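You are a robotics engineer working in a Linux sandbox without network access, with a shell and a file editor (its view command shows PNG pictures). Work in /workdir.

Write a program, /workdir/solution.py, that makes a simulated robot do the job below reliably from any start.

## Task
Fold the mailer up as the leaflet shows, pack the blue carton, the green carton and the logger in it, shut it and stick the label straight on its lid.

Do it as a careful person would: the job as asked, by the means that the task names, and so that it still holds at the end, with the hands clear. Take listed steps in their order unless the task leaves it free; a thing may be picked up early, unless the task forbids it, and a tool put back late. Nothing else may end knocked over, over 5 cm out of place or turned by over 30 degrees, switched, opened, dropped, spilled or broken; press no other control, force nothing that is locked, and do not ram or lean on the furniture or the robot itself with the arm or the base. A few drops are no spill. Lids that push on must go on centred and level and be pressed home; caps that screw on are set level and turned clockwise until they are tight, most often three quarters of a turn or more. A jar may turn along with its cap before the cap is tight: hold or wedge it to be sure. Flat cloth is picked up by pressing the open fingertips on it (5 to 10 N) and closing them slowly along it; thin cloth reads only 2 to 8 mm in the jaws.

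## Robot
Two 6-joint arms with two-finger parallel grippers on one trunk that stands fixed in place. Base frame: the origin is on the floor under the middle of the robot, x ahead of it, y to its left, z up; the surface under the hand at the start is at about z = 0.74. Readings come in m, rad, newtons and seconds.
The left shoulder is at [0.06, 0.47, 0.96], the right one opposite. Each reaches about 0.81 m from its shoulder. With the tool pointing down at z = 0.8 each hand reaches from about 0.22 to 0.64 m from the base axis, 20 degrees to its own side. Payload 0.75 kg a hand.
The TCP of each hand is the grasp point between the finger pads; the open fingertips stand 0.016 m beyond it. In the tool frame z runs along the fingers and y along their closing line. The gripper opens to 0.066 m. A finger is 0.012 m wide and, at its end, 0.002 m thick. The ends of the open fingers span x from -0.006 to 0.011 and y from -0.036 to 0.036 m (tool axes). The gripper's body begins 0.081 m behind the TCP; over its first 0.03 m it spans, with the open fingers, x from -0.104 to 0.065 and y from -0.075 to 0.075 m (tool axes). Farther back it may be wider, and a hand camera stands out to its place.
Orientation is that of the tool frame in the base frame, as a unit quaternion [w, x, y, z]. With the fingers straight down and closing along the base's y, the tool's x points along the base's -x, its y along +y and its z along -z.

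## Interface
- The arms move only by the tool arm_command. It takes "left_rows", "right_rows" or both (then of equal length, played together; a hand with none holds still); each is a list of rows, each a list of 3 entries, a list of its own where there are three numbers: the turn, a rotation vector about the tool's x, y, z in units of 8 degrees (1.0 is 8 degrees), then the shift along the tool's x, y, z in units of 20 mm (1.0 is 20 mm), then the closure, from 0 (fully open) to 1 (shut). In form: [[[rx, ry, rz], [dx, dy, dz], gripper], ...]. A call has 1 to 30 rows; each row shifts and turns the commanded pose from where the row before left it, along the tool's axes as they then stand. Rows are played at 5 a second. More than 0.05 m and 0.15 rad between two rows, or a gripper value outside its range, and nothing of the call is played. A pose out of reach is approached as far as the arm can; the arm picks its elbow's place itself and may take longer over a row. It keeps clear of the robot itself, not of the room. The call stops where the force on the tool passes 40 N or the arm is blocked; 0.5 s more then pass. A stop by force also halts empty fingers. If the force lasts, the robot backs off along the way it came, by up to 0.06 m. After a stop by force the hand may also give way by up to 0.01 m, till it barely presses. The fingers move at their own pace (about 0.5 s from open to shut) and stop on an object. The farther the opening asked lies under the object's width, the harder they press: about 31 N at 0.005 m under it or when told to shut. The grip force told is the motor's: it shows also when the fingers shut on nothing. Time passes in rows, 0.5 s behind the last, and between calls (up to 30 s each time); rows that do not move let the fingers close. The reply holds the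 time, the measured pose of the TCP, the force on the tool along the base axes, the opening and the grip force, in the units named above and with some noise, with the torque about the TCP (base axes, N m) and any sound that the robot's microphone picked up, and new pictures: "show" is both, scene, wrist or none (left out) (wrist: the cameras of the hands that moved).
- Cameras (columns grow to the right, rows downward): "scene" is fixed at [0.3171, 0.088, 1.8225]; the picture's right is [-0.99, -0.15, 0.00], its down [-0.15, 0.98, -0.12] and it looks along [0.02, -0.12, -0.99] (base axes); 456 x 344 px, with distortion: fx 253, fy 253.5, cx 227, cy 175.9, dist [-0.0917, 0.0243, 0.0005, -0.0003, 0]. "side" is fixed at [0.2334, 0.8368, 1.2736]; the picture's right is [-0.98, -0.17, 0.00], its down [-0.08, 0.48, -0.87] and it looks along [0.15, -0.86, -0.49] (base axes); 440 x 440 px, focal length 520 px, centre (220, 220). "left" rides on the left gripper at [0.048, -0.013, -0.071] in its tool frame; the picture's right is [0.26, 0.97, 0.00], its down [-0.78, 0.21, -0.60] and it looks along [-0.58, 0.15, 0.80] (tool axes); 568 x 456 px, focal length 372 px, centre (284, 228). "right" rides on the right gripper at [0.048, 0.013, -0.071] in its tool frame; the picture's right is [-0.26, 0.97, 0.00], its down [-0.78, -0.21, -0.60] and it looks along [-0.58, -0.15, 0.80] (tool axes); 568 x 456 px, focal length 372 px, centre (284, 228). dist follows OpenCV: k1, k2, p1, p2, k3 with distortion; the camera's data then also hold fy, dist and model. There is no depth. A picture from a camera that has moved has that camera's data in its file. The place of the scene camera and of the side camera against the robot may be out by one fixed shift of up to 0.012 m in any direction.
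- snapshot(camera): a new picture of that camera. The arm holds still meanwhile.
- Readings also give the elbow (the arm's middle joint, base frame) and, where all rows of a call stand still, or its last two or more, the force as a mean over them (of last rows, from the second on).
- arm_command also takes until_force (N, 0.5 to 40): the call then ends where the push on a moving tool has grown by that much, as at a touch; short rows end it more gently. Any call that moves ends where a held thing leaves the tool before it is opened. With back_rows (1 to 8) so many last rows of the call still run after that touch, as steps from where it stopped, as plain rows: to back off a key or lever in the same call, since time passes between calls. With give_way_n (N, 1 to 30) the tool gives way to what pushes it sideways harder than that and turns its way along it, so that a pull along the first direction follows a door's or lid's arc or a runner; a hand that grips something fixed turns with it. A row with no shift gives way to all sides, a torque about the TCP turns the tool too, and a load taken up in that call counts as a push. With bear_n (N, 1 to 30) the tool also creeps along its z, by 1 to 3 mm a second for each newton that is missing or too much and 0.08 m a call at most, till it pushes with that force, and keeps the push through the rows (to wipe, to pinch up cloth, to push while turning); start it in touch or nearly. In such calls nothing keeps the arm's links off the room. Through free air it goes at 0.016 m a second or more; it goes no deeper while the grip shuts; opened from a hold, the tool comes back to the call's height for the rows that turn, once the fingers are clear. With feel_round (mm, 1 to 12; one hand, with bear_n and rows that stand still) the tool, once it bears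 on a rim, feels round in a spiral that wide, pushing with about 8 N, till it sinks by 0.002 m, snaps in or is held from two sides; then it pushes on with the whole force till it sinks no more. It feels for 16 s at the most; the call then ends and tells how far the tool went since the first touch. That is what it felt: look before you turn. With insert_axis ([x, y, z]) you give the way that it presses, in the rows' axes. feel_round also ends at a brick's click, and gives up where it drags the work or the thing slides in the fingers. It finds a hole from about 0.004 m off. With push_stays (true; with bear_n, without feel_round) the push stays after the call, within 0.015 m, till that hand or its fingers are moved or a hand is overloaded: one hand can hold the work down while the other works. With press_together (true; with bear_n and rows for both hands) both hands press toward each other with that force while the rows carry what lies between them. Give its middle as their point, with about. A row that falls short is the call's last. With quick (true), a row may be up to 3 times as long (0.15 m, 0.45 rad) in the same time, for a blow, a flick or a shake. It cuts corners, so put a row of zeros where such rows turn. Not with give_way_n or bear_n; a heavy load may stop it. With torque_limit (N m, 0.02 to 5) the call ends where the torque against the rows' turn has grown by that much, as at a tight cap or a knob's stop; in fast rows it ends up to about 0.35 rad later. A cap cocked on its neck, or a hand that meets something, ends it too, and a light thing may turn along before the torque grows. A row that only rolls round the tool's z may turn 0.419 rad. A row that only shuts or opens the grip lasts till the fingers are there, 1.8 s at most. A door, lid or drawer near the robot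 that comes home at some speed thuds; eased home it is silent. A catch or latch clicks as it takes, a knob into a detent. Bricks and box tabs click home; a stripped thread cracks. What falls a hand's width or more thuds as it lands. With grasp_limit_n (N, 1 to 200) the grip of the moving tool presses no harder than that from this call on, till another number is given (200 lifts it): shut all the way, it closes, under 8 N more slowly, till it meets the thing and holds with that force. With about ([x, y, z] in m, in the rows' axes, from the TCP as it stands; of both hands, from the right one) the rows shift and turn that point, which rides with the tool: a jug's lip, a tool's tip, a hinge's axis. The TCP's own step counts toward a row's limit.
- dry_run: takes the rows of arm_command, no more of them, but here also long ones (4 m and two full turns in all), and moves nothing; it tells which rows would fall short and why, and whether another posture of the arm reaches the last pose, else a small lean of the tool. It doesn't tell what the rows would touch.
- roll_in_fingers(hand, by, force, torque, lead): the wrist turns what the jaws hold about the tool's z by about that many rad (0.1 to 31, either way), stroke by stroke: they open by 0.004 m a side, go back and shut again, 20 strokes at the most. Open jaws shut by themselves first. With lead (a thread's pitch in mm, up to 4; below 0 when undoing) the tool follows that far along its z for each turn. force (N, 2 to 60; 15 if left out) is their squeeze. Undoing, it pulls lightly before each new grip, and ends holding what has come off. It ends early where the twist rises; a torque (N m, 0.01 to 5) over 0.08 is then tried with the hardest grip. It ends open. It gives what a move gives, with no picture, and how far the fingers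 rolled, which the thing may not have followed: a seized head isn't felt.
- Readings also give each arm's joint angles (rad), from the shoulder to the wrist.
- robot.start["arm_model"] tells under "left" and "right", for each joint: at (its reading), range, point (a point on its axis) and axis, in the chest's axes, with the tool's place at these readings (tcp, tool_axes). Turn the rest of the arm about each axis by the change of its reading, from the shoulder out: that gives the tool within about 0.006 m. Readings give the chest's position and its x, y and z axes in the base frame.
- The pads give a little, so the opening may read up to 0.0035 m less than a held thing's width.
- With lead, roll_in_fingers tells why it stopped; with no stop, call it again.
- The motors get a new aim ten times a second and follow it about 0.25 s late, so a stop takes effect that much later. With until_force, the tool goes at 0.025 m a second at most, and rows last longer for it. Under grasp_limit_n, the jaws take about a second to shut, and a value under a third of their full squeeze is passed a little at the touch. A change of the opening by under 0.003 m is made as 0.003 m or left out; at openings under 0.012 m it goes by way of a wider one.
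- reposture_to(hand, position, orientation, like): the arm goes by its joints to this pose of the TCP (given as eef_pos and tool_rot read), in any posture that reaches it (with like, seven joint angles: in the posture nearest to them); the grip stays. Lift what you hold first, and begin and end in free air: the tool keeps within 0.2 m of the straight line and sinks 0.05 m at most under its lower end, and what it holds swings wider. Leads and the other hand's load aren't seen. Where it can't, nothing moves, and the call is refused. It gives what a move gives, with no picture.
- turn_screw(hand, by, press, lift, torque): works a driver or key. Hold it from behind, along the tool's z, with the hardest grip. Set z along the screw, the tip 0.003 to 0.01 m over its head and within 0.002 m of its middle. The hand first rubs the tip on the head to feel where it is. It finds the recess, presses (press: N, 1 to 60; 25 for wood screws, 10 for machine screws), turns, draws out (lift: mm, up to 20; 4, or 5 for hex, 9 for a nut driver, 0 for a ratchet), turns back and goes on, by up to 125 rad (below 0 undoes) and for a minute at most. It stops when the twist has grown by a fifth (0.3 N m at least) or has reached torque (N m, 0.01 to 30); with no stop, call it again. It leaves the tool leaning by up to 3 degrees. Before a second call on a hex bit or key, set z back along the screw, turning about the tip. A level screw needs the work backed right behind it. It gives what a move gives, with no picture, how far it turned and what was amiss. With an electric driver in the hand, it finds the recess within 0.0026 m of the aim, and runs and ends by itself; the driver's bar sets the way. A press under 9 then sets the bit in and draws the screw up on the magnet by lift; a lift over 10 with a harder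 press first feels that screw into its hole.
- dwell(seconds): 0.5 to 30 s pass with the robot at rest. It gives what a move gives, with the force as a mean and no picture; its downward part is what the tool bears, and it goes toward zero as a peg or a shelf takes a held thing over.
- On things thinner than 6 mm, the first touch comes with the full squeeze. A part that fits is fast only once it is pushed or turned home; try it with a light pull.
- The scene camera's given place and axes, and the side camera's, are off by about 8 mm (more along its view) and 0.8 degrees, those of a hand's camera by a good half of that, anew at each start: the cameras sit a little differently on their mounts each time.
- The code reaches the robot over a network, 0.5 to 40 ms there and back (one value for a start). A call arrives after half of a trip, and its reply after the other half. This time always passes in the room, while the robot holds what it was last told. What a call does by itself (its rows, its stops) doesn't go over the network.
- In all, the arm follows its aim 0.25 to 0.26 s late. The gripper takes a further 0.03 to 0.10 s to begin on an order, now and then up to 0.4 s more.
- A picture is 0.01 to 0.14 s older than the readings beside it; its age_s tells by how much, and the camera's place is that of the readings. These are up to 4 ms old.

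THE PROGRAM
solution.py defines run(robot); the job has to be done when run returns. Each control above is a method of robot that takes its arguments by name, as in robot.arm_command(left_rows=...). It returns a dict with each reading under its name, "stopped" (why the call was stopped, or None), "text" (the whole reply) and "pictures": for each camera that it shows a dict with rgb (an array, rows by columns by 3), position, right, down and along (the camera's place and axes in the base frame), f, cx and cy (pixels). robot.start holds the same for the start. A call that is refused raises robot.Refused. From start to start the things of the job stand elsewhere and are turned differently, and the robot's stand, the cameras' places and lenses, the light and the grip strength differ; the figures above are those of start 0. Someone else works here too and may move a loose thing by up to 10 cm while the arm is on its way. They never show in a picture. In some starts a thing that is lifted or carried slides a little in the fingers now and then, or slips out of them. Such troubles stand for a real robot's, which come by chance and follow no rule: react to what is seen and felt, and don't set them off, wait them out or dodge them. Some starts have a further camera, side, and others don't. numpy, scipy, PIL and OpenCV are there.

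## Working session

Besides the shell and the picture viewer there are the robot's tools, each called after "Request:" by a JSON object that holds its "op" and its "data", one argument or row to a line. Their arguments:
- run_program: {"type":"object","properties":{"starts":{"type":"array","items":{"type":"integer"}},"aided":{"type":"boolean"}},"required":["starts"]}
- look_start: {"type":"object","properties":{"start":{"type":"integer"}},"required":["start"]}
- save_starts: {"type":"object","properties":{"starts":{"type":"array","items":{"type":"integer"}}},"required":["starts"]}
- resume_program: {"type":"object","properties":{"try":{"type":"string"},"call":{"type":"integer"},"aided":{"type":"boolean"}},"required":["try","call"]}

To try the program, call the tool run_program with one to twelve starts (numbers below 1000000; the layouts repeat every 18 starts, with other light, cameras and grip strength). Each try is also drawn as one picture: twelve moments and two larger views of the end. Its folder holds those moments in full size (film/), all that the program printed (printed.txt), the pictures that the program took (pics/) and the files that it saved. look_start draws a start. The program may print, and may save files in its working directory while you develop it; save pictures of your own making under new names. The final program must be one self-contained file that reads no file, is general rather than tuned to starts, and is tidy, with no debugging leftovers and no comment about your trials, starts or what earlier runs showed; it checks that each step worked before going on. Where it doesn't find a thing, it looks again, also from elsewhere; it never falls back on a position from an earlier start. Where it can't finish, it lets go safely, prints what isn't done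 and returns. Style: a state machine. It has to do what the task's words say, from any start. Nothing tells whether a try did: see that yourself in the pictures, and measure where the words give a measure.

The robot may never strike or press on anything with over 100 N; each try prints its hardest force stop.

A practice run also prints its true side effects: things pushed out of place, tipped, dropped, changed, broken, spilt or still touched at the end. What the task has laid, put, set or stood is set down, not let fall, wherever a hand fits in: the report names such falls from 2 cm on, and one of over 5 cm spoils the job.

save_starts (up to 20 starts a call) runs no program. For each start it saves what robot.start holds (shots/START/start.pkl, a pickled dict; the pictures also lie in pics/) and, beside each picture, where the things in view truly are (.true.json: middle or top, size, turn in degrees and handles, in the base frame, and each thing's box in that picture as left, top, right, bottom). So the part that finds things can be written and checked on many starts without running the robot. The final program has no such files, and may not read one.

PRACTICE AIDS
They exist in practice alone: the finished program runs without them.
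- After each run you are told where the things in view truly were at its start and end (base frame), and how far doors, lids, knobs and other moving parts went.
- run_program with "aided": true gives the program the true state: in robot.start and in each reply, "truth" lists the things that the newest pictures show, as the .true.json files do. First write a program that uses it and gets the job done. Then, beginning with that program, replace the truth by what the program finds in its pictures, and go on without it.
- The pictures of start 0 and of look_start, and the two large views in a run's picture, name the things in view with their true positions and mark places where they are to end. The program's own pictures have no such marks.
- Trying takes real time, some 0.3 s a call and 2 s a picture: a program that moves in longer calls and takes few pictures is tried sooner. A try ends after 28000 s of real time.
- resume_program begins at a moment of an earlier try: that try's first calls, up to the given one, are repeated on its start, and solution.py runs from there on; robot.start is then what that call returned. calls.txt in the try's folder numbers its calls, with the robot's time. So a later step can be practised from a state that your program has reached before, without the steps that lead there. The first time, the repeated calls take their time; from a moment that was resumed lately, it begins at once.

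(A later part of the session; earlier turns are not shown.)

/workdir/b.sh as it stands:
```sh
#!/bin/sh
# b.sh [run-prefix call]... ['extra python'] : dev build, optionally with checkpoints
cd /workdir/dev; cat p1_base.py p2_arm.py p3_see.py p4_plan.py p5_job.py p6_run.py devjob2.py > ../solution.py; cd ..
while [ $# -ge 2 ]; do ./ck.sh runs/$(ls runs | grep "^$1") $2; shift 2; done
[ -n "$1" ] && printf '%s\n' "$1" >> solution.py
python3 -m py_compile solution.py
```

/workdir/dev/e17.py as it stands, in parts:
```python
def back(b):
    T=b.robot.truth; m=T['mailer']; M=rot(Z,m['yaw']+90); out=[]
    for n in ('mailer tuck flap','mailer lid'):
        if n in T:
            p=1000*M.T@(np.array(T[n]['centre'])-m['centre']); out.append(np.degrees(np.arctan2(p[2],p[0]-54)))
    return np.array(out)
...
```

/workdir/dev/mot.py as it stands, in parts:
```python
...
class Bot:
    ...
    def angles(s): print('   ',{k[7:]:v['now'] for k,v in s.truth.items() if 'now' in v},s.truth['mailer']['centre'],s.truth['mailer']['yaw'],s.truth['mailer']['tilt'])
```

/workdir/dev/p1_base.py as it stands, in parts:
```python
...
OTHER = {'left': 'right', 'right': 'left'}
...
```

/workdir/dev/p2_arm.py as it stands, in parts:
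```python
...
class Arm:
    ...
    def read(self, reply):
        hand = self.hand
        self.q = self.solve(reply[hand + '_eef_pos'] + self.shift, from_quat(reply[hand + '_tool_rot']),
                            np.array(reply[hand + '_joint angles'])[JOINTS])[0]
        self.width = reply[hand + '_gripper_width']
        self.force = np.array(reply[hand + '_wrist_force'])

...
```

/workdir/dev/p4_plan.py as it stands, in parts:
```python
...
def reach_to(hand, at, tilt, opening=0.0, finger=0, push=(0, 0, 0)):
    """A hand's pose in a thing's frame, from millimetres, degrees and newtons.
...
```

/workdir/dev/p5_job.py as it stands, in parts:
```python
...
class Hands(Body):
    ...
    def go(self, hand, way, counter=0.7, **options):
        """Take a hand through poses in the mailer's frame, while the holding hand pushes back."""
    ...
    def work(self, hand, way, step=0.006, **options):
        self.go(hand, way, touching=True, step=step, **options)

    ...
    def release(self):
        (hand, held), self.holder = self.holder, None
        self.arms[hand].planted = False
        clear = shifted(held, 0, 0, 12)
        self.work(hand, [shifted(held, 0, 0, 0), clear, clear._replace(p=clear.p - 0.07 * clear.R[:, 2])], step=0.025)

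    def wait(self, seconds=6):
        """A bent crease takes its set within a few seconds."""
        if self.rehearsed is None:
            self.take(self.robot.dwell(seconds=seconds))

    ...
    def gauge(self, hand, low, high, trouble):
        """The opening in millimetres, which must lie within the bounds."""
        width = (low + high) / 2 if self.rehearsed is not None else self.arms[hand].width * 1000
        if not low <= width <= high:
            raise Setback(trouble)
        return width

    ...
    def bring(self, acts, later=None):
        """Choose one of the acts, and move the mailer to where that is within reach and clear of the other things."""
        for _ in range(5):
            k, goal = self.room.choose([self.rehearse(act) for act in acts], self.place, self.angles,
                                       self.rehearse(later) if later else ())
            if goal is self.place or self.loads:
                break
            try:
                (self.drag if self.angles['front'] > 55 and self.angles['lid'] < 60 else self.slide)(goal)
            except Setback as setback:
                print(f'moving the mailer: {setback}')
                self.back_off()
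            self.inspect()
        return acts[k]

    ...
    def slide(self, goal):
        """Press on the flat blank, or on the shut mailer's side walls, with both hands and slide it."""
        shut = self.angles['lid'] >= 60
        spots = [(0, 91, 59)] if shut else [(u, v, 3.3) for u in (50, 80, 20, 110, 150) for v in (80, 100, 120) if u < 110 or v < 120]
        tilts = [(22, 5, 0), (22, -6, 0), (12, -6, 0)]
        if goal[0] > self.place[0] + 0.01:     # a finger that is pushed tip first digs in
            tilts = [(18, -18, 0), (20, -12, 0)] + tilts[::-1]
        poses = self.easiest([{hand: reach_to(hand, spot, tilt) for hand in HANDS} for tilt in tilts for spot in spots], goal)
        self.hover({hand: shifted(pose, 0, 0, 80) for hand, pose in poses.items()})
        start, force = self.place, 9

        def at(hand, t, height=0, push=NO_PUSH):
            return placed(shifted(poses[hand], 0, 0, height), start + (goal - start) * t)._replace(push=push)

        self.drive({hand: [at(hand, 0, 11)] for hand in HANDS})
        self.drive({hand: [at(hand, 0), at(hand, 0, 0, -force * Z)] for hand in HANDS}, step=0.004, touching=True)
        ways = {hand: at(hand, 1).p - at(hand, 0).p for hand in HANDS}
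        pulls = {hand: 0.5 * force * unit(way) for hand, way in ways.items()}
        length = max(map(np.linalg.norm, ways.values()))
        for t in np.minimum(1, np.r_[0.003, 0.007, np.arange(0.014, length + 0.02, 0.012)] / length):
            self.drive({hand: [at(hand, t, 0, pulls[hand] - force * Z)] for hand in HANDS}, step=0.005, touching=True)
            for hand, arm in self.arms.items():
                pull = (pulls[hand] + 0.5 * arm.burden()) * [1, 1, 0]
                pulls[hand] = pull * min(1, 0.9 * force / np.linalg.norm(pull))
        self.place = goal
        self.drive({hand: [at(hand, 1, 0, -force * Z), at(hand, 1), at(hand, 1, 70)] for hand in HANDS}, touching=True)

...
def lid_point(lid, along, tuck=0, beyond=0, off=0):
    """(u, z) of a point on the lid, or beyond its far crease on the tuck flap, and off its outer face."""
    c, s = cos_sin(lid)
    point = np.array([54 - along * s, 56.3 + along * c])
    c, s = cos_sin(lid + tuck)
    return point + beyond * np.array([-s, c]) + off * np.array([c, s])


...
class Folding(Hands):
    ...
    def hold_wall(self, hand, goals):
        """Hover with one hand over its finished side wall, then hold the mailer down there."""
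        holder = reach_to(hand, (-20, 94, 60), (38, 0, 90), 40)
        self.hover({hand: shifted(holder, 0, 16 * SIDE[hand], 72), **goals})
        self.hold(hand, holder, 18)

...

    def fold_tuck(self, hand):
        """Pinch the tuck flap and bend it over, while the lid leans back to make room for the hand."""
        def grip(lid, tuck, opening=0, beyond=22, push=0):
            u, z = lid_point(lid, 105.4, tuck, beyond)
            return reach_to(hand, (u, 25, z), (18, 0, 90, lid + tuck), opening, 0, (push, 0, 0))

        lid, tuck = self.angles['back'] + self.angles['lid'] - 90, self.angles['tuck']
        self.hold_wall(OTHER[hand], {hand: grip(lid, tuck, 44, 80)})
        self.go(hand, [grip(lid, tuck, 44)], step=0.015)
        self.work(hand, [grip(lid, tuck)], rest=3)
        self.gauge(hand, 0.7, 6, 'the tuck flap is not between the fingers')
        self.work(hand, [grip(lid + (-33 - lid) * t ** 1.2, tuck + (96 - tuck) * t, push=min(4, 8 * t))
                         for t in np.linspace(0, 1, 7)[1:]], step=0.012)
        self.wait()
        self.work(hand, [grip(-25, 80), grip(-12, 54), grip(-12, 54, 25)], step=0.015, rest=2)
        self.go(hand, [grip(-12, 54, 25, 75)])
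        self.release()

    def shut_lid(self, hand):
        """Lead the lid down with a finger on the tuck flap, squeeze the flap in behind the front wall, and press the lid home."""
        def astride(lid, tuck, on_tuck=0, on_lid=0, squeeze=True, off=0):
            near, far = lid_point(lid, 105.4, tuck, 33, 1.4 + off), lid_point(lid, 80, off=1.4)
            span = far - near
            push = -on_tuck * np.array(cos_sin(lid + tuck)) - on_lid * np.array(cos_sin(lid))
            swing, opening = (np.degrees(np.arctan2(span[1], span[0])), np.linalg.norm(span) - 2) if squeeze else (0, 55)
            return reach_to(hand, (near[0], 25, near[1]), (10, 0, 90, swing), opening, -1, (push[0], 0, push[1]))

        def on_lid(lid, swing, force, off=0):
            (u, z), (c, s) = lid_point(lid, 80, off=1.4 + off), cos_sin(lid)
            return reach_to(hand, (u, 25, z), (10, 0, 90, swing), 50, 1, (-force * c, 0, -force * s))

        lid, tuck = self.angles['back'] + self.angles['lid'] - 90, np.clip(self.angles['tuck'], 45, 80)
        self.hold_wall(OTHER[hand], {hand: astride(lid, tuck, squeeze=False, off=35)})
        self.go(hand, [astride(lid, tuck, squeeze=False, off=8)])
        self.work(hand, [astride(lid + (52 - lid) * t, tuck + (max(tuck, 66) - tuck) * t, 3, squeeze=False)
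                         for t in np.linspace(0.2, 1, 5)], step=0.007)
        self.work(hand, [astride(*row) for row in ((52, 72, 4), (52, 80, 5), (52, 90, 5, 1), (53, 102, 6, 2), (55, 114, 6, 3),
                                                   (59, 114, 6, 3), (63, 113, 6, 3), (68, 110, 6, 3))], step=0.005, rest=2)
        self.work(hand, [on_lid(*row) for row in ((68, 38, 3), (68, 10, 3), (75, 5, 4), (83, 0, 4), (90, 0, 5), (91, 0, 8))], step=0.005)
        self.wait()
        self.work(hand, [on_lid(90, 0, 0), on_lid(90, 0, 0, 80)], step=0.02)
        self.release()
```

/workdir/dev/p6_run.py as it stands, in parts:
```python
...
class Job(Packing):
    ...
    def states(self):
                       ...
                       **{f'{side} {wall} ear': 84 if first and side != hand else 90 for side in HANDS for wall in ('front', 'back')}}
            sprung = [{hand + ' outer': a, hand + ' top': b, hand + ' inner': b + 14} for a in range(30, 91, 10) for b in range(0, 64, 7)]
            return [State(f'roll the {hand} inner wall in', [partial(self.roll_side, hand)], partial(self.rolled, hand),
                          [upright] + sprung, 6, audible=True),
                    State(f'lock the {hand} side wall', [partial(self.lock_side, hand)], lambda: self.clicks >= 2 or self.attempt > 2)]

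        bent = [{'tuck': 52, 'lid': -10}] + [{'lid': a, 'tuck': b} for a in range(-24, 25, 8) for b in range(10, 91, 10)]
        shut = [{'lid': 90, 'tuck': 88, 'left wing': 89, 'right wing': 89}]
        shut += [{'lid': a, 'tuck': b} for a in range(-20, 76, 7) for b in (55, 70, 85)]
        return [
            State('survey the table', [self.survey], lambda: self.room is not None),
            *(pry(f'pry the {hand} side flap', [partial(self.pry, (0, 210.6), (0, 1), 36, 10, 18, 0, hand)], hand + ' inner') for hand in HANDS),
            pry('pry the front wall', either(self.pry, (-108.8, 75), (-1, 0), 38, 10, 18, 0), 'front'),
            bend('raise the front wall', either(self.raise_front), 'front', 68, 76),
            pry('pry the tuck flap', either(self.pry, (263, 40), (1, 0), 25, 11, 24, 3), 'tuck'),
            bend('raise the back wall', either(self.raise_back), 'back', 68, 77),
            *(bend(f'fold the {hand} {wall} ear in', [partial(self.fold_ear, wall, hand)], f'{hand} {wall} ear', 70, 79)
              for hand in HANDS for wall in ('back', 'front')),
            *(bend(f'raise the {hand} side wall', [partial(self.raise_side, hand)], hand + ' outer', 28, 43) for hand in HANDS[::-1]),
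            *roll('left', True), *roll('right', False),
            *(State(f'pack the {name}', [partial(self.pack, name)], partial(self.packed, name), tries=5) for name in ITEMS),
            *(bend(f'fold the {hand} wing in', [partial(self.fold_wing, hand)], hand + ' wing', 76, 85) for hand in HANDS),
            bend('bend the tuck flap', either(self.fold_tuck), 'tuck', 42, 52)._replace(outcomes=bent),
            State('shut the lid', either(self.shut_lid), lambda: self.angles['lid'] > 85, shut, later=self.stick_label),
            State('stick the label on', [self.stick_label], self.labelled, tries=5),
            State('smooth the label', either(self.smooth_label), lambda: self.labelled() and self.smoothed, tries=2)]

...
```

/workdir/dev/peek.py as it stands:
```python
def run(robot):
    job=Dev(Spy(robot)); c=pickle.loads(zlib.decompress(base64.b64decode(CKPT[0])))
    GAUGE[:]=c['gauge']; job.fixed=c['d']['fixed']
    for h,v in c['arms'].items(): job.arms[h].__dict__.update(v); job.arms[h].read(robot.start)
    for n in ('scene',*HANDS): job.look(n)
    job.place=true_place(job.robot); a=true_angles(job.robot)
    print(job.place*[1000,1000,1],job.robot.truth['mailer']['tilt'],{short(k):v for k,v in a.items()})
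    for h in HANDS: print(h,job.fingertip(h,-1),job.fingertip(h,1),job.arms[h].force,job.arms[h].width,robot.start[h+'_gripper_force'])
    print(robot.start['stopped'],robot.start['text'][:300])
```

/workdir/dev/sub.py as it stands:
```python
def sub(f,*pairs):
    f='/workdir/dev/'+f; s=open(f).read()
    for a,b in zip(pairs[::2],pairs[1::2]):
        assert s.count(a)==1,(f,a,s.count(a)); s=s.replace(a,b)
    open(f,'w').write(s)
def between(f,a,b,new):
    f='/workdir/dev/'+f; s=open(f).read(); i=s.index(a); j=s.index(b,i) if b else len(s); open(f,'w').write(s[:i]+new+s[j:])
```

```bash
cd /workdir; for r in 104 105 106 107 108 109; do echo == $r; cat runs/${r}_start96/printed.txt | cut -c1-220 | head -12; done; sed -n 560,584p runs/102_start96/calls.txt | awk '{printf "%s:%s:%s ", $1,$2,substr($4,1,4)}'; echo; sed -n 561,585p runs/102_start101/calls.txt | awk '{printf "%s:%s:%s ", $1,$2,substr($4,1,4)}'
```

```text
== 104
Traceback (most recent call last):
  File "solution.py", line 2084, in run2
    if CKPT: job.load()
             ~~~~~~~~^^
  File "solution.py", line 2067, in load
    s.place=true_place(s.robot); s.angles.update(true_angles(s.robot)); s.angles.update(ANGLES); s.inspect()
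                                                                                                 ~~~~~~~~~^^
  File "solution.py", line 1997, in inspect
    try: super().inspect(outcomes)
         ~~~~~~~~~~~~~~~^^^^^^^^^^
  File "solution.py", line 1839, in inspect
    raise Trouble('the mailer does not look as it should')
== 105
{'lid': -9.0, 'tuck': 51.5, 'left wing': 84.6, 'left outer': 89.6, 'left top': 79.9, 'left inner': 99.3, 'right front ear': 89.5, 'right wing': 85.6, 'right top': 80.0, 'right inner': 99.1}
  [573] front=90 back=89 lid=-9(-9) tuck=52(52) Lbe=90 Lfe=90 Lw=85(85) Lo=90(90) Lt=80(80) Li=99(99) Rbe=90 Rfe=90(90) Rw=86(86) Ro=90 Rt=80(80) Ri=99(99) | [397.9  57.   19.5] [ 0.4 -0.5  0.5] 
576 shut the lid
  by left
      584 r front=90 back=89 lid=-9 tuck=52 Lw=85 Rw=86 | [-0.4  0.5 -0.5] 0 l[102.7  25.5 216.1][-1.9  0.6  6.9] w55 r[-21.5  93.3  59.3][-1.5 -0.7 -0.7] w40
      588 r front=90 back=89 lid=-9 tuck=52 Lw=85 Rw=86 | [-0.4  0.5 -0.5] 0 l[102.6  25.6 215.8][-2.   0.8  6.6] w55 r[-21.3  93.3  58.9][-1.3 -0.7 -1.1] w40
      593 l front=90 back=91 tuck=61 Lw=85 Rw=86 | [-0.4  0.5 -0.5] 0 l[ 46.2  24.5 179.4][-3.8 -0.6 -1.2] w55 r[-21.2  94.   58.5][-1.2 -0.1 -1.5] w40
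      597 l front=90 back=91 lid=12 tuck=65 Lw=85 Rw=86 | [-0.4  0.5 -0.5] 0 l[ 22.6  25.7 168.3][-1.1  0.6 -1. ] w55 r[-21.2  94.1  58.5][-1.2  0.1 -1.5] w40
      601 l front=90 back=91 lid=23 tuck=70 Lw=85 Rw=86 | [-0.4  0.5 -0.5] 0 l[  2.4  26.4 151.9][ 1.4  1.4 -0.6] w55 r[-21.3  94.2  58.4][-1.3  0.3 -1.6] w40
      605 l front=90 back=91 lid=35 tuck=74 Lw=86 Rw=86 | [-0.4  0.5 -0.5] 0 l[-15.5  26.9 130.4][ 1.9  1.9 -1. ] w55 r[-21.4  94.3  58.2][-1.3  0.4 -1.8] w40
      609 l front=90 back=91 lid=48 tuck=77 Lw=88 Rw=88 | [-0.4  0.5 -0.5] 0 l[-27.9  26.6 105.3][ 2.4  1.6 -1.6] w55 r[-21.4  94.4  58.2][-1.4  0.5 -1.8] w40
      613 l front=90 back=91 lid=52 tuck=78 Lw=88 Rw=88 | [-0.4  0.5 -0.5] 0 l[-29.7  26.5 103.9][ 3.   1.6 -1.3] w45 r[-21.5  94.3  58.1][-1.4  0.3 -1.9] w40
== 106
{'lid': -9.0, 'tuck': 51.5, 'left wing': 84.6, 'left outer': 89.6, 'left top': 79.9, 'left inner': 99.3, 'right front ear': 89.5, 'right wing': 85.6, 'right top': 80.0, 'right inner': 99.1}
  [573] front=90 back=89 lid=-9(-9) tuck=52(52) Lbe=90 Lfe=90 Lw=85(85) Lo=90(90) Lt=80(80) Li=99(99) Rbe=90 Rfe=90(90) Rw=86(86) Ro=90 Rt=80(80) Ri=99(99) | [397.8  56.9  19.5] [ 0.4 -0.5  0.5] 
576 shut the lid
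  by left
      584 r front=90 back=89 lid=-9 tuck=52 Lw=85 Rw=86 | [-0.4  0.5 -0.5] 0 l[103.   25.9 215.8][-1.7  1.   6.6] w55 r[-20.9  93.8  58.2][-0.9 -0.2 -1.8] w40
      589 l front=90 back=91 lid=49 tuck=74 Lw=88 Rw=88 | [-0.4  0.5 -0.5] 0 l[-28.7  25.7 105.6][ 1.6  0.7 -1.3] w55 r[-20.9  94.8  57.6][-0.8  0.8 -2.4] w40
      593 l front=90 back=90 lid=70 tuck=111 Lw=88 Rw=88 | [ 0.6  0.5 -0.5] 0 l[-29.9  26.3  74.9][ 2.9  1.2 -0.4] w34 r[-21.7  95.9  56.6][-1.7  1.9 -3.4] w40
      597 l front=89 back=91 lid=91 tuck=88 Lw=89 Rw=89 | [ 0.6  0.5 -0.5] 0 l[-50.2  27.8  55.2][ 1.7  2.7 -1.1] w50 r[-21.   95.7  56.4][-1.1  1.7 -3.6] w39
      602 l front=89 back=91 lid=92 tuck=88 Lw=89 Rw=89 | [ 0.6  0.5 -0.5] 0 l[-51.1  24.6 137.9][ 0.7 -0.2  0.2] w50 r[-21.1  96.   56.2][-1.1  2.  -3.8] w40
      606 r front=89 back=91 lid=92 tuck=88 Lw=89 Rw=89 | [ 0.6  0.5 -0.5] 0 l[-50.9  24.1 139.5][ 0.9 -0.7  1.8] w50 r[-22.  138.2 128.1][-2.1  1.1  0.9] w40
  [610] front=90(89) back=91(91) lid=90(92) tuck=88(88) Lfe=90(90) Lw=89(89) Rbe=90(90) Rw=89(89) Ro=90(90) | [398.6  57.3  18.7] [ 0.1 -0.2 -0.3] 
undone [] calls 610 real 96 s
== 107
572 shut the lid
  by left
      577 r tip [-20.   90.9  60.8] err [-0.  -3.   0.7] F [-0.6 -0.6 26.4] w 39.9
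      579 l tip [-27.7  26.8 106.6] err [ 2.5  1.8 -0.3] F [ 0.5 -0.6  4.4] w 55.1
      579 r tip [-20.5  92.   59.6] err [-0.4 -1.9 -0.4] F [-1.8 -1.8 24.7] w 39.8
      580 l tip [-29.3  28.4  75.9] err [3.6 3.2 0.7] F [-2.4 -0.2  6.3] w 33.2
      580 r tip [-21.1  92.9  59.2] err [-1.1 -1.  -0.9] F [ 2.4  1.1 25.4] w 40.5
      581 l tip [-49.4  28.1  55.2] err [ 2.5  3.  -1.1] F [ 0.8 -2.8 13.3] w 51.2
      581 r tip [-20.6  93.   58.9] err [-0.7 -0.9 -1.1] F [-3.4 -4.1 26.8] w 39.8
      583 l tip [-52.3  26.  140.5] err [-0.4  1.1  2.8] F [ 1.6 -1.2 -6.1] w 51.2
      583 r tip [-20.5  93.   58.9] err [-0.6 -0.9 -1.1] F [ 0.9 -0.9 26.7] w 39.8
      584 r tip [-18.3 136.3 125.7] err [ 1.7 -0.7 -1.5] F [ 9.4  6.5 -4.7] w 39.9
== 108
Traceback (most recent call last):
  File "solution.py", line 2100, in run
    for n in ('scene',*HANDS): job.look(n)
                               ~~~~~~~~^^^
  File "solution.py", line 1987, in look
    p=super().look(name); p['shot']=s.robot.shots; s.seen=s.seen[-2:]+[p]; return p
  File "solution.py", line 438, in look
    picture['pose'] = self.arms[name].camera(picture['q']) if name in HANDS else self.fixed[name]
== 109
[406.5  59.4  14. ] 0 {'front': 91.4, 'back': 90.2, 'lid': 72.3, 'tuck': 90.3, 'Lfe': 89.5, 'Lw': 88.3, 'Lo': 89.6, 'Lt': 80.0, 'Li': 99.2, 'Rw': 88.5, 'Ro': 89.8, 'Rt': 80.2, 'Ri': 99.0}
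left [-54.8  23.3  61.8] [-28.8  26.2  86.1] [-4.  -1.4  6.5] 0.0337 4.0
right [-42.2 101.1  55.9] [-0.  96.4 56.2] [ 7.3  2.6 22.6] 0.0405 1.6
None time_s: 1041.5
left_eef_pos: [0.3457, 0.0744, 0.8226]
left_tool_rot: [0.265, 0.56, 0.746, 0.244]
left_wrist_force: [-4.0, -1.4, 6.5]
left_mean force: [-4.56, -0.94, 6.74]
left_moment: [-0.16, 0.28, -0.03]
left_gripper_width: 0.0337
left_gripper_force: 4.0
left_joint angles: [1.215, 0.593, 0.0, 1.73,
560:1019.3:arm_ 561:1020.8:arm_ 562:1021.9:arm_ 563:1025.2:arm_ 564:1025.3:snap 565:1025.3:snap 566:1025.3:snap 567:1028.9:arm_ 568:1028.9:snap 569:1029.0:snap 570:1030.2:arm_ 571:1032.3:arm_ 572:1033.0:arm_ 573:1038.0:arm_ 574:1041.5:arm_ 575:1044.8:arm_ 576:1051.3:dwel 577:1053.0:arm_ 578:1055.4:arm_ 579:1058.5:arm_ 580:1058.5:snap 581:1058.6:snap 582:1058.6:snap 583:1062.3:arm_ 584:1062.3:snap 
561:1022.6:arm_ 562:1024.1:arm_ 563:1025.2:arm_ 564:1029.4:arm_ 565:1029.4:snap 566:1029.4:snap 567:1029.5:snap 568:1032.9:arm_ 569:1032.9:snap 570:1032.9:snap 571:1034.1:arm_ 572:1036.2:arm_ 573:1037.0:arm_ 574:1042.3:arm_ 575:1045.9:arm_ 576:1049.3:arm_ 577:1055.8:dwel 578:1057.5:arm_ 579:1059.8:arm_ 580:1063.0:arm_ 581:1063.0:snap 582:1063.0:snap 583:1063.0:snap 584:1066.8:arm_ 585:1066.8:snap 
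```

```bash
cd /workdir; diff dev/p5_v6.py dev/p5_v7.py | cut -c1-170; ./b.sh 102_start96 566 "$(cat dev/peek.py | grep -v "stopped")"
```

```text
147c147,149
<         tilts = ((22, 5, 0), (22, -6, 0), (12, -6, 0))
---
>         tilts = [(22, 5, 0), (22, -6, 0), (12, -6, 0)]
>         if goal[0] > self.place[0] + 0.01:     # a finger that is pushed tip first digs in
>             tilts = [(18, -18, 0), (20, -12, 0)] + tilts[::-1]
368,369c370,372
<         self.hover({hand: on_ears(start, 0, 99, 70)})
<         self.go(hand, [on_ears(start, 0, 99, 8)])
---
>         first = (98, 95, 96.5)[self.attempt % 3]
>         self.hover({hand: on_ears(start, 0, first + 1, 70)})
>         self.go(hand, [on_ears(start, 0, first + 1, 8)])
371c374
<             (0, 3, 98), (0, 4, 85), (0.1, 10, 85), (0.4, 15, 85), (0.8, 18, 85), (1, 18, 85))], step=0.003, rest=1)
---
>             (0, 3, first), (0, 4, 85), (0.1, 10, 85), (0.4, 15, 85), (0.8, 18, 85), (1, 18, 85))], step=0.003, rest=1)
```

Request:
{"op": "resume_program", "data": {
  "try": "102_start96",
  "call": 573,
  "aided": true
}}

```text
start 96: the program ran to its end; ended at 1038 s after 3 calls; force stops 0; side effects: wj mailer flap is still touched; wj mailer right side is still touched; wj mailer right roll is still touched; picture: runs/113_start96/film.png
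truly, at the start (base frame, m): mailer middle [0.331, 0.071, 0.741], turned -90.0 degrees; blue carton middle [0.397, 0.484, 0.763], turned 32.0 degrees; mailer inside top [0.335, 0.071, 0.743], turned -90.0 degrees; green carton middle [0.436, 0.42, 0.758], turned 32.0 degrees; logger middle [0.474, 0.359, 0.757], turned 32.0 degrees; label middle [0.39, -0.273, 0.815], turned -80.0 degrees; sample board middle [0.436, 0.42, 0.744], turned 32.0 degrees; mailer left inner wall middle [0.332, 0.256, 0.741], turned to 0.0 degrees (shut 90.0, open 0.0); mailer left wall top middle [0.331, 0.226, 0.741], turned to 0.0 degrees (shut 90.0, open 0.0); mailer left back ear middle [0.411, 0.187, 0.741], turned to 0.0 degrees (shut 90.0, open 0.0); mailer left outer wall middle [0.331, 0.195, 0.741], turned to -0.0 degrees (shut 90.0, open 0.0); mailer right front ear middle [0.25, -0.044, 0.741], turned to -0.0 degrees (shut 90.0, open 0.0); mailer right outer wall middle [0.33, -0.052, 0.741], turned to -0.0 degrees (shut 90.0, open 0.0); mailer left lid wing middle [0.493, 0.175, 0.741], turned to 0.0 degrees (shut 90.0, open 0.0); mailer right wall top middle [0.33, -0.083, 0.741], turned to 0.0 degrees (shut 90.0, open 0.0); mailer front wall middle [0.249, 0.072, 0.741], turned to -0.0 degrees (shut 90.0, open 0.0)
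truly, at the end (base frame, m): mailer middle [0.398, 0.058, 0.741], turned -71.0 degrees; blue carton middle [0.383, 0.111, 0.758], turned -161.0 degrees; logger middle [0.4, 0.056, 0.752], turned 19.0 degrees; label middle [0.39, -0.273, 0.815], turned -80.0 degrees; mailer right lid wing middle [0.425, -0.023, 0.814], turned to 87.7 degrees (shut 90.0, open 0.0); mailer right wall top middle [0.429, -0.03, 0.797], turned to 80.1 degrees (shut 90.0, open 0.0); mailer tuck flap middle [0.352, 0.041, 0.847], turned to 74.4 degrees (shut 90.0, open 0.0); mailer right outer wall middle [0.43, -0.033, 0.769], turned to 89.6 degrees (shut 90.0, open 0.0); mailer right inner wall middle [0.428, -0.026, 0.771], turned to 99.0 degrees (shut 90.0, open 0.0); mailer lid middle [0.409, 0.061, 0.829], turned to 50.3 degrees (shut 90.0, open 0.0); mailer left lid wing middle [0.369, 0.137, 0.814], turned to 87.7 degrees (shut 90.0, open 0.0); mailer left wall top middle [0.368, 0.145, 0.797], turned to 79.9 degrees (shut 90.0, open 0.0); mailer front wall middle [0.347, 0.04, 0.769], turned to 89.8 degrees (shut 90.0, open 0.0); mailer left inner wall middle [0.369, 0.141, 0.771], turned to 99.3 degrees (shut 90.0, open 0.0); mailer left front ear middle [0.339, 0.135, 0.768], turned to 89.5 degrees (shut 90.0, open 0.0); mailer back wall middle [0.449, 0.075, 0.769], turned to 91.4 degrees (shut 90.0, open 0.0)
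truly, parts that move: mailer left inner wall turns from 90 (shut) to 0 (open) degrees: 0 at the start, 0 to 99.3 on the way, 99.3 at the end; mailer left wall top turns from 90 (shut) to 0 (open) degrees: 0 at the start, 0 to 79.9 on the way, 79.9 at the end; mailer left back ear turns from 90 (shut) to 0 (open) degrees: 0 at the start, 0 to 0 on the way, 0 at the end; mailer left outer wall turns from 90 (shut) to 0 (open) degrees: -0 at the start, -0 to 89.6 on the way, 89.6 at the end; mailer right front ear turns from 90 (shut) to 0 (open) degrees: -0 at the start, -0 to -0 on the way, -0 at the end; mailer right outer wall turns from 90 (shut) to 0 (open) degrees: -0 at the start, -0 to 89.6 on the way, 89.6 at the end; mailer left lid wing turns from 90 (shut) to 0 (open) degrees: 0 at the start, 0 to 87.7 on the way, 87.7 at the end; mailer right wall top turns from 90 (shut) to 0 (open) degrees: 0 at the start, 0 to 80.1 on the way, 80.1 at the end
[397.5  57.4  19. ] 0 {'front': 89.8, 'back': 91.4, 'lid': 50.2, 'tuck': 74.4, 'Lfe': 89.5, 'Lw': 87.7, 'Lo': 89.6, 'Lt': 79.9, 'Li': 99.3, 'Rw': 87.7, 'Ro': 89.6, 'Rt': 80.1, 'Ri': 99.0}
left [-56.7  25.1 104.5] [  0.6  25.9 104.5] [-0.3 -0.3  5.6] 0.0553 0.6
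right [-40.6  95.1  58.5] [ 1.2 95.5 57.9] [ 4.1  1.4 26.2] 0.0398 0.1
```

```bash
cd /workdir; grep " l front" runs/105_start96/out.txt | sed 's/front=.. back=.. //; s/Lw=.. Rw=.. //; s/ r\[.*//' | tail -16 | cut -c1-140; sed -n 104,136p dev/p1_base.py; sed -n 1,30p dev/p4_plan.py
```

```text
      613 l lid=52 tuck=78 | [-0.4  0.5 -0.5] 0 l[-29.7  26.5 103.9][ 3.   1.6 -1.3] w45
      617 l lid=53 tuck=80 | [-0.4  0.5 -0.5] 0 l[-30.1  26.6 102.2][ 1.4  1.5 -1.2] w46
      621 l lid=54 tuck=88 | [-0.4  0.5 -0.5] 0 l[-29.9  26.5 100.1][-0.6  1.5 -1.2] w42
      625 l lid=57 tuck=99 | [-0.4  0.5 -0.5] 0 l[-29.3  26.4  95.8][-1.9  1.4 -2.2] w36
      629 l lid=60 tuck=110 | [ 0.6  0.5 -0.5] 0 l[-27.4  26.6  91.8][-2.1  1.5 -2.2] w33
      633 l lid=63 tuck=112 | [ 0.6  0.5 -0.5] 0 l[-28.2  26.4  86.1][-0.4  1.3 -2.2] w33
      637 l lid=66 tuck=113 | [ 0.6  0.5 -0.5] 0 l[-29.   26.1  80.5][ 1.1  1.  -2.1] w33
      641 l lid=70 tuck=114 | [ 0.6  0.5 -0.5] 0 l[-29.8  26.   73.7][ 3.2  0.9 -1.5] w33
      645 l lid=66 tuck=102 | [ 0.6  0.5 -0.5] 0 l[-31.3  26.3  73.1][8.7 1.1 1.5] w50
      649 l lid=66 tuck=101 | [ 0.6  0.5 -0.5] 0 l[-37.5  26.3  83.9][7.5 1.3 0.8] w50
      653 l lid=76 tuck=100 | [ 0.6  0.5 -0.5] 0 l[-47.   26.5  74.2][ 1.7  1.4 -1.9] w50
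      657 l lid=85 tuck=94 | [ 0.6  0.5 -0.5] 0 l[-49.9  26.8  64.1][ 1.2  1.8 -3.4] w50
      661 l lid=91 tuck=88 | [ 0.6  0.5 -0.5] 0 l[-50.2  26.9  55.5][ 1.8  1.8 -2.2] w50
      665 l lid=91 tuck=88 | [ 0.6  0.5 -0.5] 0 l[-50.   26.7  55.1][ 2.   1.6 -1.2] w50
      670 l lid=91 tuck=88 | [ 0.6  0.5 -0.5] 0 l[-49.3  21.5  59.4][ 2.6 -3.3  1.7] w50
      674 l lid=91 tuck=88 | [ 0.6  0.5 -0.5] 0 l[-51.   26.9 137.5][ 1.   2.1 -0.2] w50
def make_blank():
    """Each panel's parent, a point and the axis of its crease, and its outline on the flat blank.

    The mailer's frame has u toward the lid, v to the left and its origin under the middle of the floor.
    """
    def mirrored(half):
        return half + [(u, -v) for u, v in reversed(half)]

    panels = {
        'floor': (None, (0, 0), (0, 1), mirrored([(-54, 95.8), (54, 95.8)])),
        'front': ('floor', (-54, 0), (0, 1),
                  mirrored([(-54, 92.4), (-108.8, 92.4), (-108.8, 12), (-101, 8.5), (-98, 3)])),
        'back': ('floor', (54, 0), (0, -1), mirrored([(54, 92.4), (108.9, 92.4)])),
        'lid': ('back', (108.9, 0), (0, -1), mirrored([(108.9, 84.4), (214.3, 84.4)])),
        'tuck': ('lid', (214.3, 0), (0, -1),
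                 mirrored([(214.3, 80), (240, 80), (249, 78), (256, 73), (261, 66), (263, 58)]))}
    ear = [(56.8, 92.4), (56.8, 138), (61, 142), (91, 142), (105.3, 118), (107, 92.4)]
    wing = [(112, 84.4), (114, 93), (121, 104), (137, 119), (156.5, 130), (191, 130), (207, 84.4)]
    inner = [(51, 157.4), (48.5, 210.6), (38, 210.6), (36.5, 213.4), (20, 213.4), (18.5, 210.6)]
    for side, s in SIDE.items():
        for name, parent, v, outline in (
                ('back ear', 'back', 92.4, ear),
                ('front ear', 'front', 92.4, [(-u, v) for u, v in ear]),
                ('wing', 'lid', 84.4, wing),
                ('outer', 'floor', 95.8, [(-55, 95.8), (55, 95.8), (55, 150.8), (-55, 150.8)]),
                ('top', side + ' outer', 150.8, [(-51, 150.8), (51, 150.8), (51, 157.4), (-51, 157.4)]),
                ('inner', side + ' top', 157.4, inner + [(-u, v) for u, v in reversed(inner)])):
            panels[side + ' ' + name] = (parent, (0, s * v), (s, 0), [(u, s * v) for u, v in outline])
    half = CARD * 500
    return {name: (parent, mm(*point, half), np.array([*axis, 0.0]), np.array([mm(u, v, half) for u, v in outline]))
            for name, (parent, point, axis, outline) in panels.items()}


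# ---------------------------------------------------------------- planning

def reach_to(hand, at, tilt, opening=0.0, finger=0, push=(0, 0, 0)):
    """A hand's pose in a thing's frame, from millimetres, degrees and newtons.

    at is the place of one fingertip (finger 1 or -1) or of the middle between them (0). tilt is the lean to
    the hand's own side, the lean toward the robot, the spin about the fingers and, if any, a further swing
    toward the robot. v counts toward the hand's own side, so the same numbers serve both hands.
    """
    mirror = np.diag([1.0, SIDE[hand], 1.0])
    outward, back, spin, swing = (*tilt, 0)[:4]
    R = mirror @ rot(Y, -swing) @ rot(X, -outward) @ rot(Y, -back) @ DOWN @ rot(Z, spin) @ mirror
    tip = mm(2.3, SIDE[hand] * finger * (opening / 2 + 1), TIP * 1000)
    return Pose(mirror @ mm(*at) - R @ tip, R, opening / 1000, mirror @ push)


def placed(pose, place):
    """A pose in the frame of a thing at that place, given in the base frame."""
    R = rot(Z, place[2])
    return Pose(origin(place) + R @ pose.p, R @ pose.R, pose.opening, R @ pose.push)


def shifted(pose, *shift):
    return Pose(pose.p + mm(*shift), pose.R, pose.opening)


def turned(pose, point, turn):
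    return Pose(point + turn @ (pose.p - point), turn @ pose.R, pose.opening, turn @ pose.push)
```

```bash
cd /workdir/dev; cat > /tmp/ed3.py <<'EOF'
exec(open('sub.py').read())
between('p5_job.py','    def fold_tuck(self, hand):','    def shut_lid(','''    def fold_tuck(self, hand):
        """Pinch the tuck flap, from the side if it hangs low, and bend it over while the lid leans back."""
        def grip(lid, tuck, opening=0, out=0, push=0):
            u, z = lid_point(lid, 105.4, tuck, beyond + out)
            return reach_to(hand, (u, v, z), (lean, 0, 90, lid + tuck), opening, 0, (push, 0, 0))

        lid, tuck = self.angles['back'] + self.angles['lid'] - 90, self.angles['tuck']
        lean, v, beyond = (18, 25, 22) if lid + tuck < 50 else (56, 48, 27)
        self.hold_wall(OTHER[hand], {hand: grip(lid, tuck, 44, 58)})
        self.go(hand, [grip(lid, tuck, 44)], step=0.015)
        self.work(hand, [grip(lid, tuck)], rest=3)
        self.gauge(hand, 0.7, 6, 'the tuck flap is not between the fingers')
        self.work(hand, [grip(lid + (-33 - lid) * t ** 1.2, tuck + (96 - tuck) * t ** (1 + max(0, lid) / 20), push=min(4, 8 * t))
                         for t in np.linspace(0, 1, 7)[1:]], step=0.012)
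        self.wait()
        self.work(hand, [grip(-25, 80), grip(-12, 54), grip(-12, 54, 25)], step=0.015, rest=2)
        self.go(hand, [grip(-12, 54, 25, 53)])
        self.release()

''')
sub('p5_job.py','''        self.hold_wall(OTHER[hand], {hand: astride(lid, tuck, squeeze=False, off=35)})
''','''        if lid > 18:     # a lid that has taken a set no longer bears against the squeeze
            return self.fold_tuck(hand)
        self.hold_wall(OTHER[hand], {hand: astride(lid, tuck, squeeze=False, off=35)})
''','''astride(lid + (52 - lid) * t,''','''astride(lid + (44 - lid) * t,''',
'''        self.work(hand, [astride(*row) for row in ((52, 72, 4), (52, 80, 5), (52, 90, 5, 1), (53, 102, 6, 2), (55, 114, 6, 3),
                                                   (59, 114, 6, 3), (63, 113, 6, 3), (68, 110, 6, 3))], step=0.005, rest=2)
''','''        self.work(hand, [astride(*row) for row in ((44, 72, 4), (44, 80, 5), (44, 90, 5, 1), (45, 104, 6, 2), (46, 118, 6, 2))],
                  step=0.005, rest=2)
        self.work(hand, [astride(*row, 6, 3) for row in ((52, 119), (58, 119), (63, 116), (68, 110))], step=0.005, rest=2)
''','''self.angles['lid'] < 60 else self.slide''','''self.angles['lid'] < 18 else self.slide''',
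'''        """Press on the flat blank, or on the shut mailer's side walls, with both hands and slide it."""
        shut = self.angles['lid'] >= 60
''','''        """Press on the flat blank, or on the side walls beside the lowered lid, with both hands and slide the mailer."""
        shut = self.angles['front'] > 55
''')
sub('p6_run.py',"for a in range(-20, 76, 7) for b in (55, 70, 85)]","for a in range(-20, 76, 7) for b in (40, 55, 70, 85)]",
"shut, later=self.stick_label)","shut, 7, self.stick_label)")
EOF
python3 /tmp/ed3.py; cd ..; sed -n 50,111p dev/p4_plan.py; ./b.sh 102_start96 566 "TAIL=16; PEEK=('shut',); ONLY=('lid','tuck'); UNTIL='stick the label on'"
```

```text
                                grid((-35, 35), (-35, 35), (-180, -230))]) / 1000


class Room:
    """What stands round the mailer: how far a point is from it, and where on the table a step fits in."""

    def __init__(self, arms, taken, label):
        cells = table_cells()
        local = np.abs((cells - label.p) @ label.R - mm(*FEEDER_AT))[..., :2]
        feeder = (local < mm(*FEEDER[:2]) / 2).all(-1) | (np.abs((cells - label.p) @ label.R)[..., :2] < mm(*LABEL[:2]) / 2 + 0.006).all(-1)
        self.arms = arms
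        self.layers = [(TABLE + height, CELL * cv2.distanceTransform((~mask).astype(np.uint8), cv2.DIST_L2, 5))
                       for height, mask in ((0.042, taken), (0.08, feeder), (0.13, taken & (cells[..., 0] > 0.62)))]

    def gap(self, points, cells=True):
        shape = np.array(self.layers[0][1].shape)
        i, j = np.moveaxis(np.clip(np.round((points[..., :2] - FIRST_CELL) / CELL).astype(int), 0, shape - 1), -1, 0)
        stand = np.maximum(points[..., 0] - 0.19, points[..., 2] - 0.84)
        return np.min([stand] + [np.maximum(distance[i, j], points[..., 2] - top) for top, distance in self.layers if cells], 0)

    def crowding(self, points, places):
        """For each place, how near points in the mailer's frame come to other things: 0 is at ease, 1 is at a limit."""
        return (0.018 - self.gap(spread(points, places)).min(1, initial=1)) / 0.014

    def cost(self, poses, places):
        """For each place of the mailer, how badly the hands' poses fit there."""
        places = np.atleast_2d(places)
        points = np.vstack([hand_points(pose.opening) @ pose.R.T + pose.p for _, pose in poses])
        points = points[points[:, 2] < 0.15]
        points = points[np.unique(np.round(points / 0.008), axis=0, return_index=True)[1]]
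        costs = [np.full(len(places), -0.4), self.crowding(points, places) + 0.1]
        for hand, arm in self.arms.items():
            own = [pose for name, pose in poses if name == hand]
            if own:
                p, R = np.array([pose.p for pose in own]), np.array([pose.R for pose in own])
                costs.append(arm.strain(spread(p, places), yaw_turns(places)[:, None] @ R).max(1))
        return np.max(costs, 0)

    def choose(self, rehearsals, place, angles, later=()):
        """Which of the rehearsed acts to do, and where: in this place if one fits, else in the nearest that fits well.

        A place where the later poses fit too is preferred.
        """
        def costs(places):
            own = np.maximum([self.cost(poses, places) for poses in rehearsals], self.crowding(card, places))
            return own + 0.4 * np.clip(self.cost(later, places) + 0.2, 0, 1.6) if later else own

        card = folded(angles)[::3]
        here = costs(place[None])[:, 0] + 10 * (place[0] < 0.31)
        if here.min() < 0.6:
            return here.argmin(), place
        places = np.stack(np.meshgrid(np.arange(0.32, 0.47, 0.01), np.arange(-0.1, 0.17, 0.01), np.arange(-40, 41, 10)), -1).reshape(-1, 3)
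        passing = np.max([self.crowding(card, place + (places - place) * t) for t in (0.2, 0.4, 0.6, 0.8)], 0)
        there = np.hstack([costs(part) for part in np.array_split(places, 16)])
        there += 3 * np.maximum(0, passing - max(0.7, self.crowding(card, place[None])[0]))
        if here.min() < there.min() + 0.25:
            return here.argmin(), place
        way = np.linalg.norm((places - place) / [0.1, 0.1, 60], axis=1)
        k, i = np.unravel_index(np.argmin(4 * there + 0.4 * way + np.abs(places[:, 2]) / 60), there.shape)
        return k, places[i]
```

Request:
{"op": "resume_program", "data": {
  "try": "102_start96",
  "call": 566,
  "aided": true
}}

```text
start 96: the program ran to its end; ended at 1063 s after 48 calls; force stops 0; side effects: none; picture: runs/114_start96/film.png
truly, at the start (base frame, m): mailer middle [0.331, 0.071, 0.741], turned -90.0 degrees; blue carton middle [0.397, 0.484, 0.763], turned 32.0 degrees; mailer inside top [0.335, 0.071, 0.743], turned -90.0 degrees; green carton middle [0.436, 0.42, 0.758], turned 32.0 degrees; logger middle [0.474, 0.359, 0.757], turned 32.0 degrees; label middle [0.39, -0.273, 0.815], turned -80.0 degrees; sample board middle [0.436, 0.42, 0.744], turned 32.0 degrees; mailer left inner wall middle [0.332, 0.256, 0.741], turned to 0.0 degrees (shut 90.0, open 0.0); mailer left wall top middle [0.331, 0.226, 0.741], turned to 0.0 degrees (shut 90.0, open 0.0); mailer left back ear middle [0.411, 0.187, 0.741], turned to 0.0 degrees (shut 90.0, open 0.0); mailer left outer wall middle [0.331, 0.195, 0.741], turned to -0.0 degrees (shut 90.0, open 0.0); mailer right front ear middle [0.25, -0.044, 0.741], turned to -0.0 degrees (shut 90.0, open 0.0); mailer right outer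 wall middle [0.33, -0.052, 0.741], turned to -0.0 degrees (shut 90.0, open 0.0); mailer left lid wing middle [0.493, 0.175, 0.741], turned to 0.0 degrees (shut 90.0, open 0.0); mailer right wall top middle [0.33, -0.083, 0.741], turned to 0.0 degrees (shut 90.0, open 0.0); mailer front wall middle [0.249, 0.072, 0.741], turned to -0.0 degrees (shut 90.0, open 0.0)
truly, at the end (base frame, m): blue carton middle [0.385, 0.112, 0.758], turned -162.0 degrees; logger middle [0.401, 0.057, 0.752], turned 19.0 degrees; label middle [0.39, -0.273, 0.815], turned -80.0 degrees; mailer left wall top middle [0.37, 0.147, 0.797], turned to 80.0 degrees (shut 90.0, open 0.0); mailer right wall top middle [0.429, -0.029, 0.797], turned to 80.1 degrees (shut 90.0, open 0.0); mailer right front ear middle [0.4, -0.039, 0.768], turned to 89.5 degrees (shut 90.0, open 0.0); mailer left lid wing middle [0.373, 0.139, 0.774], turned to 88.9 degrees (shut 90.0, open 0.0); mailer left outer wall middle [0.369, 0.15, 0.769], turned to 89.6 degrees (shut 90.0, open 0.0); mailer left inner wall middle [0.372, 0.143, 0.771], turned to 99.2 degrees (shut 90.0, open 0.0); mailer right lid wing middle [0.427, -0.022, 0.774], turned to 88.9 degrees (shut 90.0, open 0.0); mailer right inner wall middle [0.428, -0.026, 0.771], turned to 99.0 degrees (shut 90.0, open 0.0); mailer right outer wall middle [0.43, -0.032, 0.769], turned to 89.6 degrees (shut 90.0, open 0.0); mailer lid middle [0.4, 0.059, 0.794], turned to 91.2 degrees (shut 90.0, open 0.0); mailer front wall middle [0.348, 0.041, 0.769], turned to 89.1 degrees (shut 90.0, open 0.0); mailer tuck flap middle [0.351, 0.042, 0.768], turned to 88.3 degrees (shut 90.0, open 0.0); label feeder middle [0.427, -0.266, 0.777], turned -80.0 degrees
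truly, parts that move: mailer left inner wall turns from 90 (shut) to 0 (open) degrees: 0 at the start, 0 to 99.3 on the way, 99.2 at the end; mailer left wall top turns from 90 (shut) to 0 (open) degrees: 0 at the start, 0 to 80 on the way, 80 at the end; mailer left back ear turns from 90 (shut) to 0 (open) degrees: 0 at the start, 0 to 0 on the way, 0 at the end; mailer left outer wall turns from 90 (shut) to 0 (open) degrees: -0 at the start, -0 to 89.6 on the way, 89.6 at the end; mailer right front ear turns from 90 (shut) to 0 (open) degrees: -0 at the start, -0 to 89.5 on the way, 89.5 at the end; mailer right outer wall turns from 90 (shut) to 0 (open) degrees: -0 at the start, -0 to 90 on the way, 89.6 at the end; mailer left lid wing turns from 90 (shut) to 0 (open) degrees: 0 at the start, 0 to 88.9 on the way, 88.9 at the end; mailer right wall top turns from 90 (shut) to 0 (open) degrees: 0 at the start, 0 to 80.1 on the way, 80.1 at the end
  [573] front=90 back=89 lid=-9(-9) tuck=52(52) Lbe=90 Lfe=90 Lw=85(85) Lo=90(90) Lt=80(80) Li=99(99) Rbe=90 Rfe=90(90) Rw=86(86) Ro=90 Rt=80(80) Ri=99(99) | [398.   56.9  19.5] [ 0.5 -0.5  0.5] 
576 shut the lid
  by left
      584 r lid=-9 tuck=52 | [-0.5  0.5 -0.5] 0 l[103.8  26.4 216.4][-0.8  1.5  7.2] w55 r[-21.3  93.2  58.7][-1.3 -0.7 -1.3] w40
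      589 l lid=40 tuck=76 | [-0.5  0.5 -0.5] 0 l[-19.9  26.3 121.7][ 2.2  1.2 -0.4] w55 r[-21.2  93.7  58.2][-1.2 -0.2 -1.8] w40
      593 l lid=50 tuck=112 | [ 0.5  0.5 -0.5] 0 l[-19.7  25.4 106.3][-2.2  0.4  0.8] w32 r[-22.2  95.3  56.7][-2.2  1.3 -3.3] w40
      597 l lid=68 tuck=115 | [ 1.5  0.5 -1.5] 0 l[-27.6  27.5  75.5][5.3 2.5 0.2] w34 r[-22.3  95.4  56.6][-2.3  1.5 -3.4] w40
      601 l lid=91 tuck=88 | [ 1.5  0.5 -1.5] 0 l[-49.9  27.4  55.3][ 2.1  2.3 -1. ] w50 r[-22.   95.9  56.4][-2.   1.9 -3.6] w40
      606 l lid=91 tuck=88 | [ 1.5  0.5 -1.5] 0 l[-52.2  23.2 137.8][-0.3 -1.6  0.1] w50 r[-21.9  95.7  56.4][-1.9  1.7 -3.6] w40
      610 r lid=91 tuck=88 | [ 1.5  0.5 -1.5] 0 l[-52.2  22.8 138.8][-0.3 -2.1  1.1] w50 r[-22.  136.9 125.5][-2.  -0.1 -1.7] w40
  [614] front=89(89) back=91(91) lid=90(91) tuck=88(88) Lfe=90(90) Lw=89(89) Rbe=90(90) Rw=89(89) Ro=90(90) | [399.   58.1  18.6] [-0.5  0.6  0.6] 
undone [] calls 614 real 68 s
```

```bash
cd /workdir; ./b.sh 102_start96 566 "TAIL=26; PEEK=('shut',); ONLY=('lid','tuck','Lw','Rw'); UNTIL='stick the label on'"
```

```text
(no output)
```

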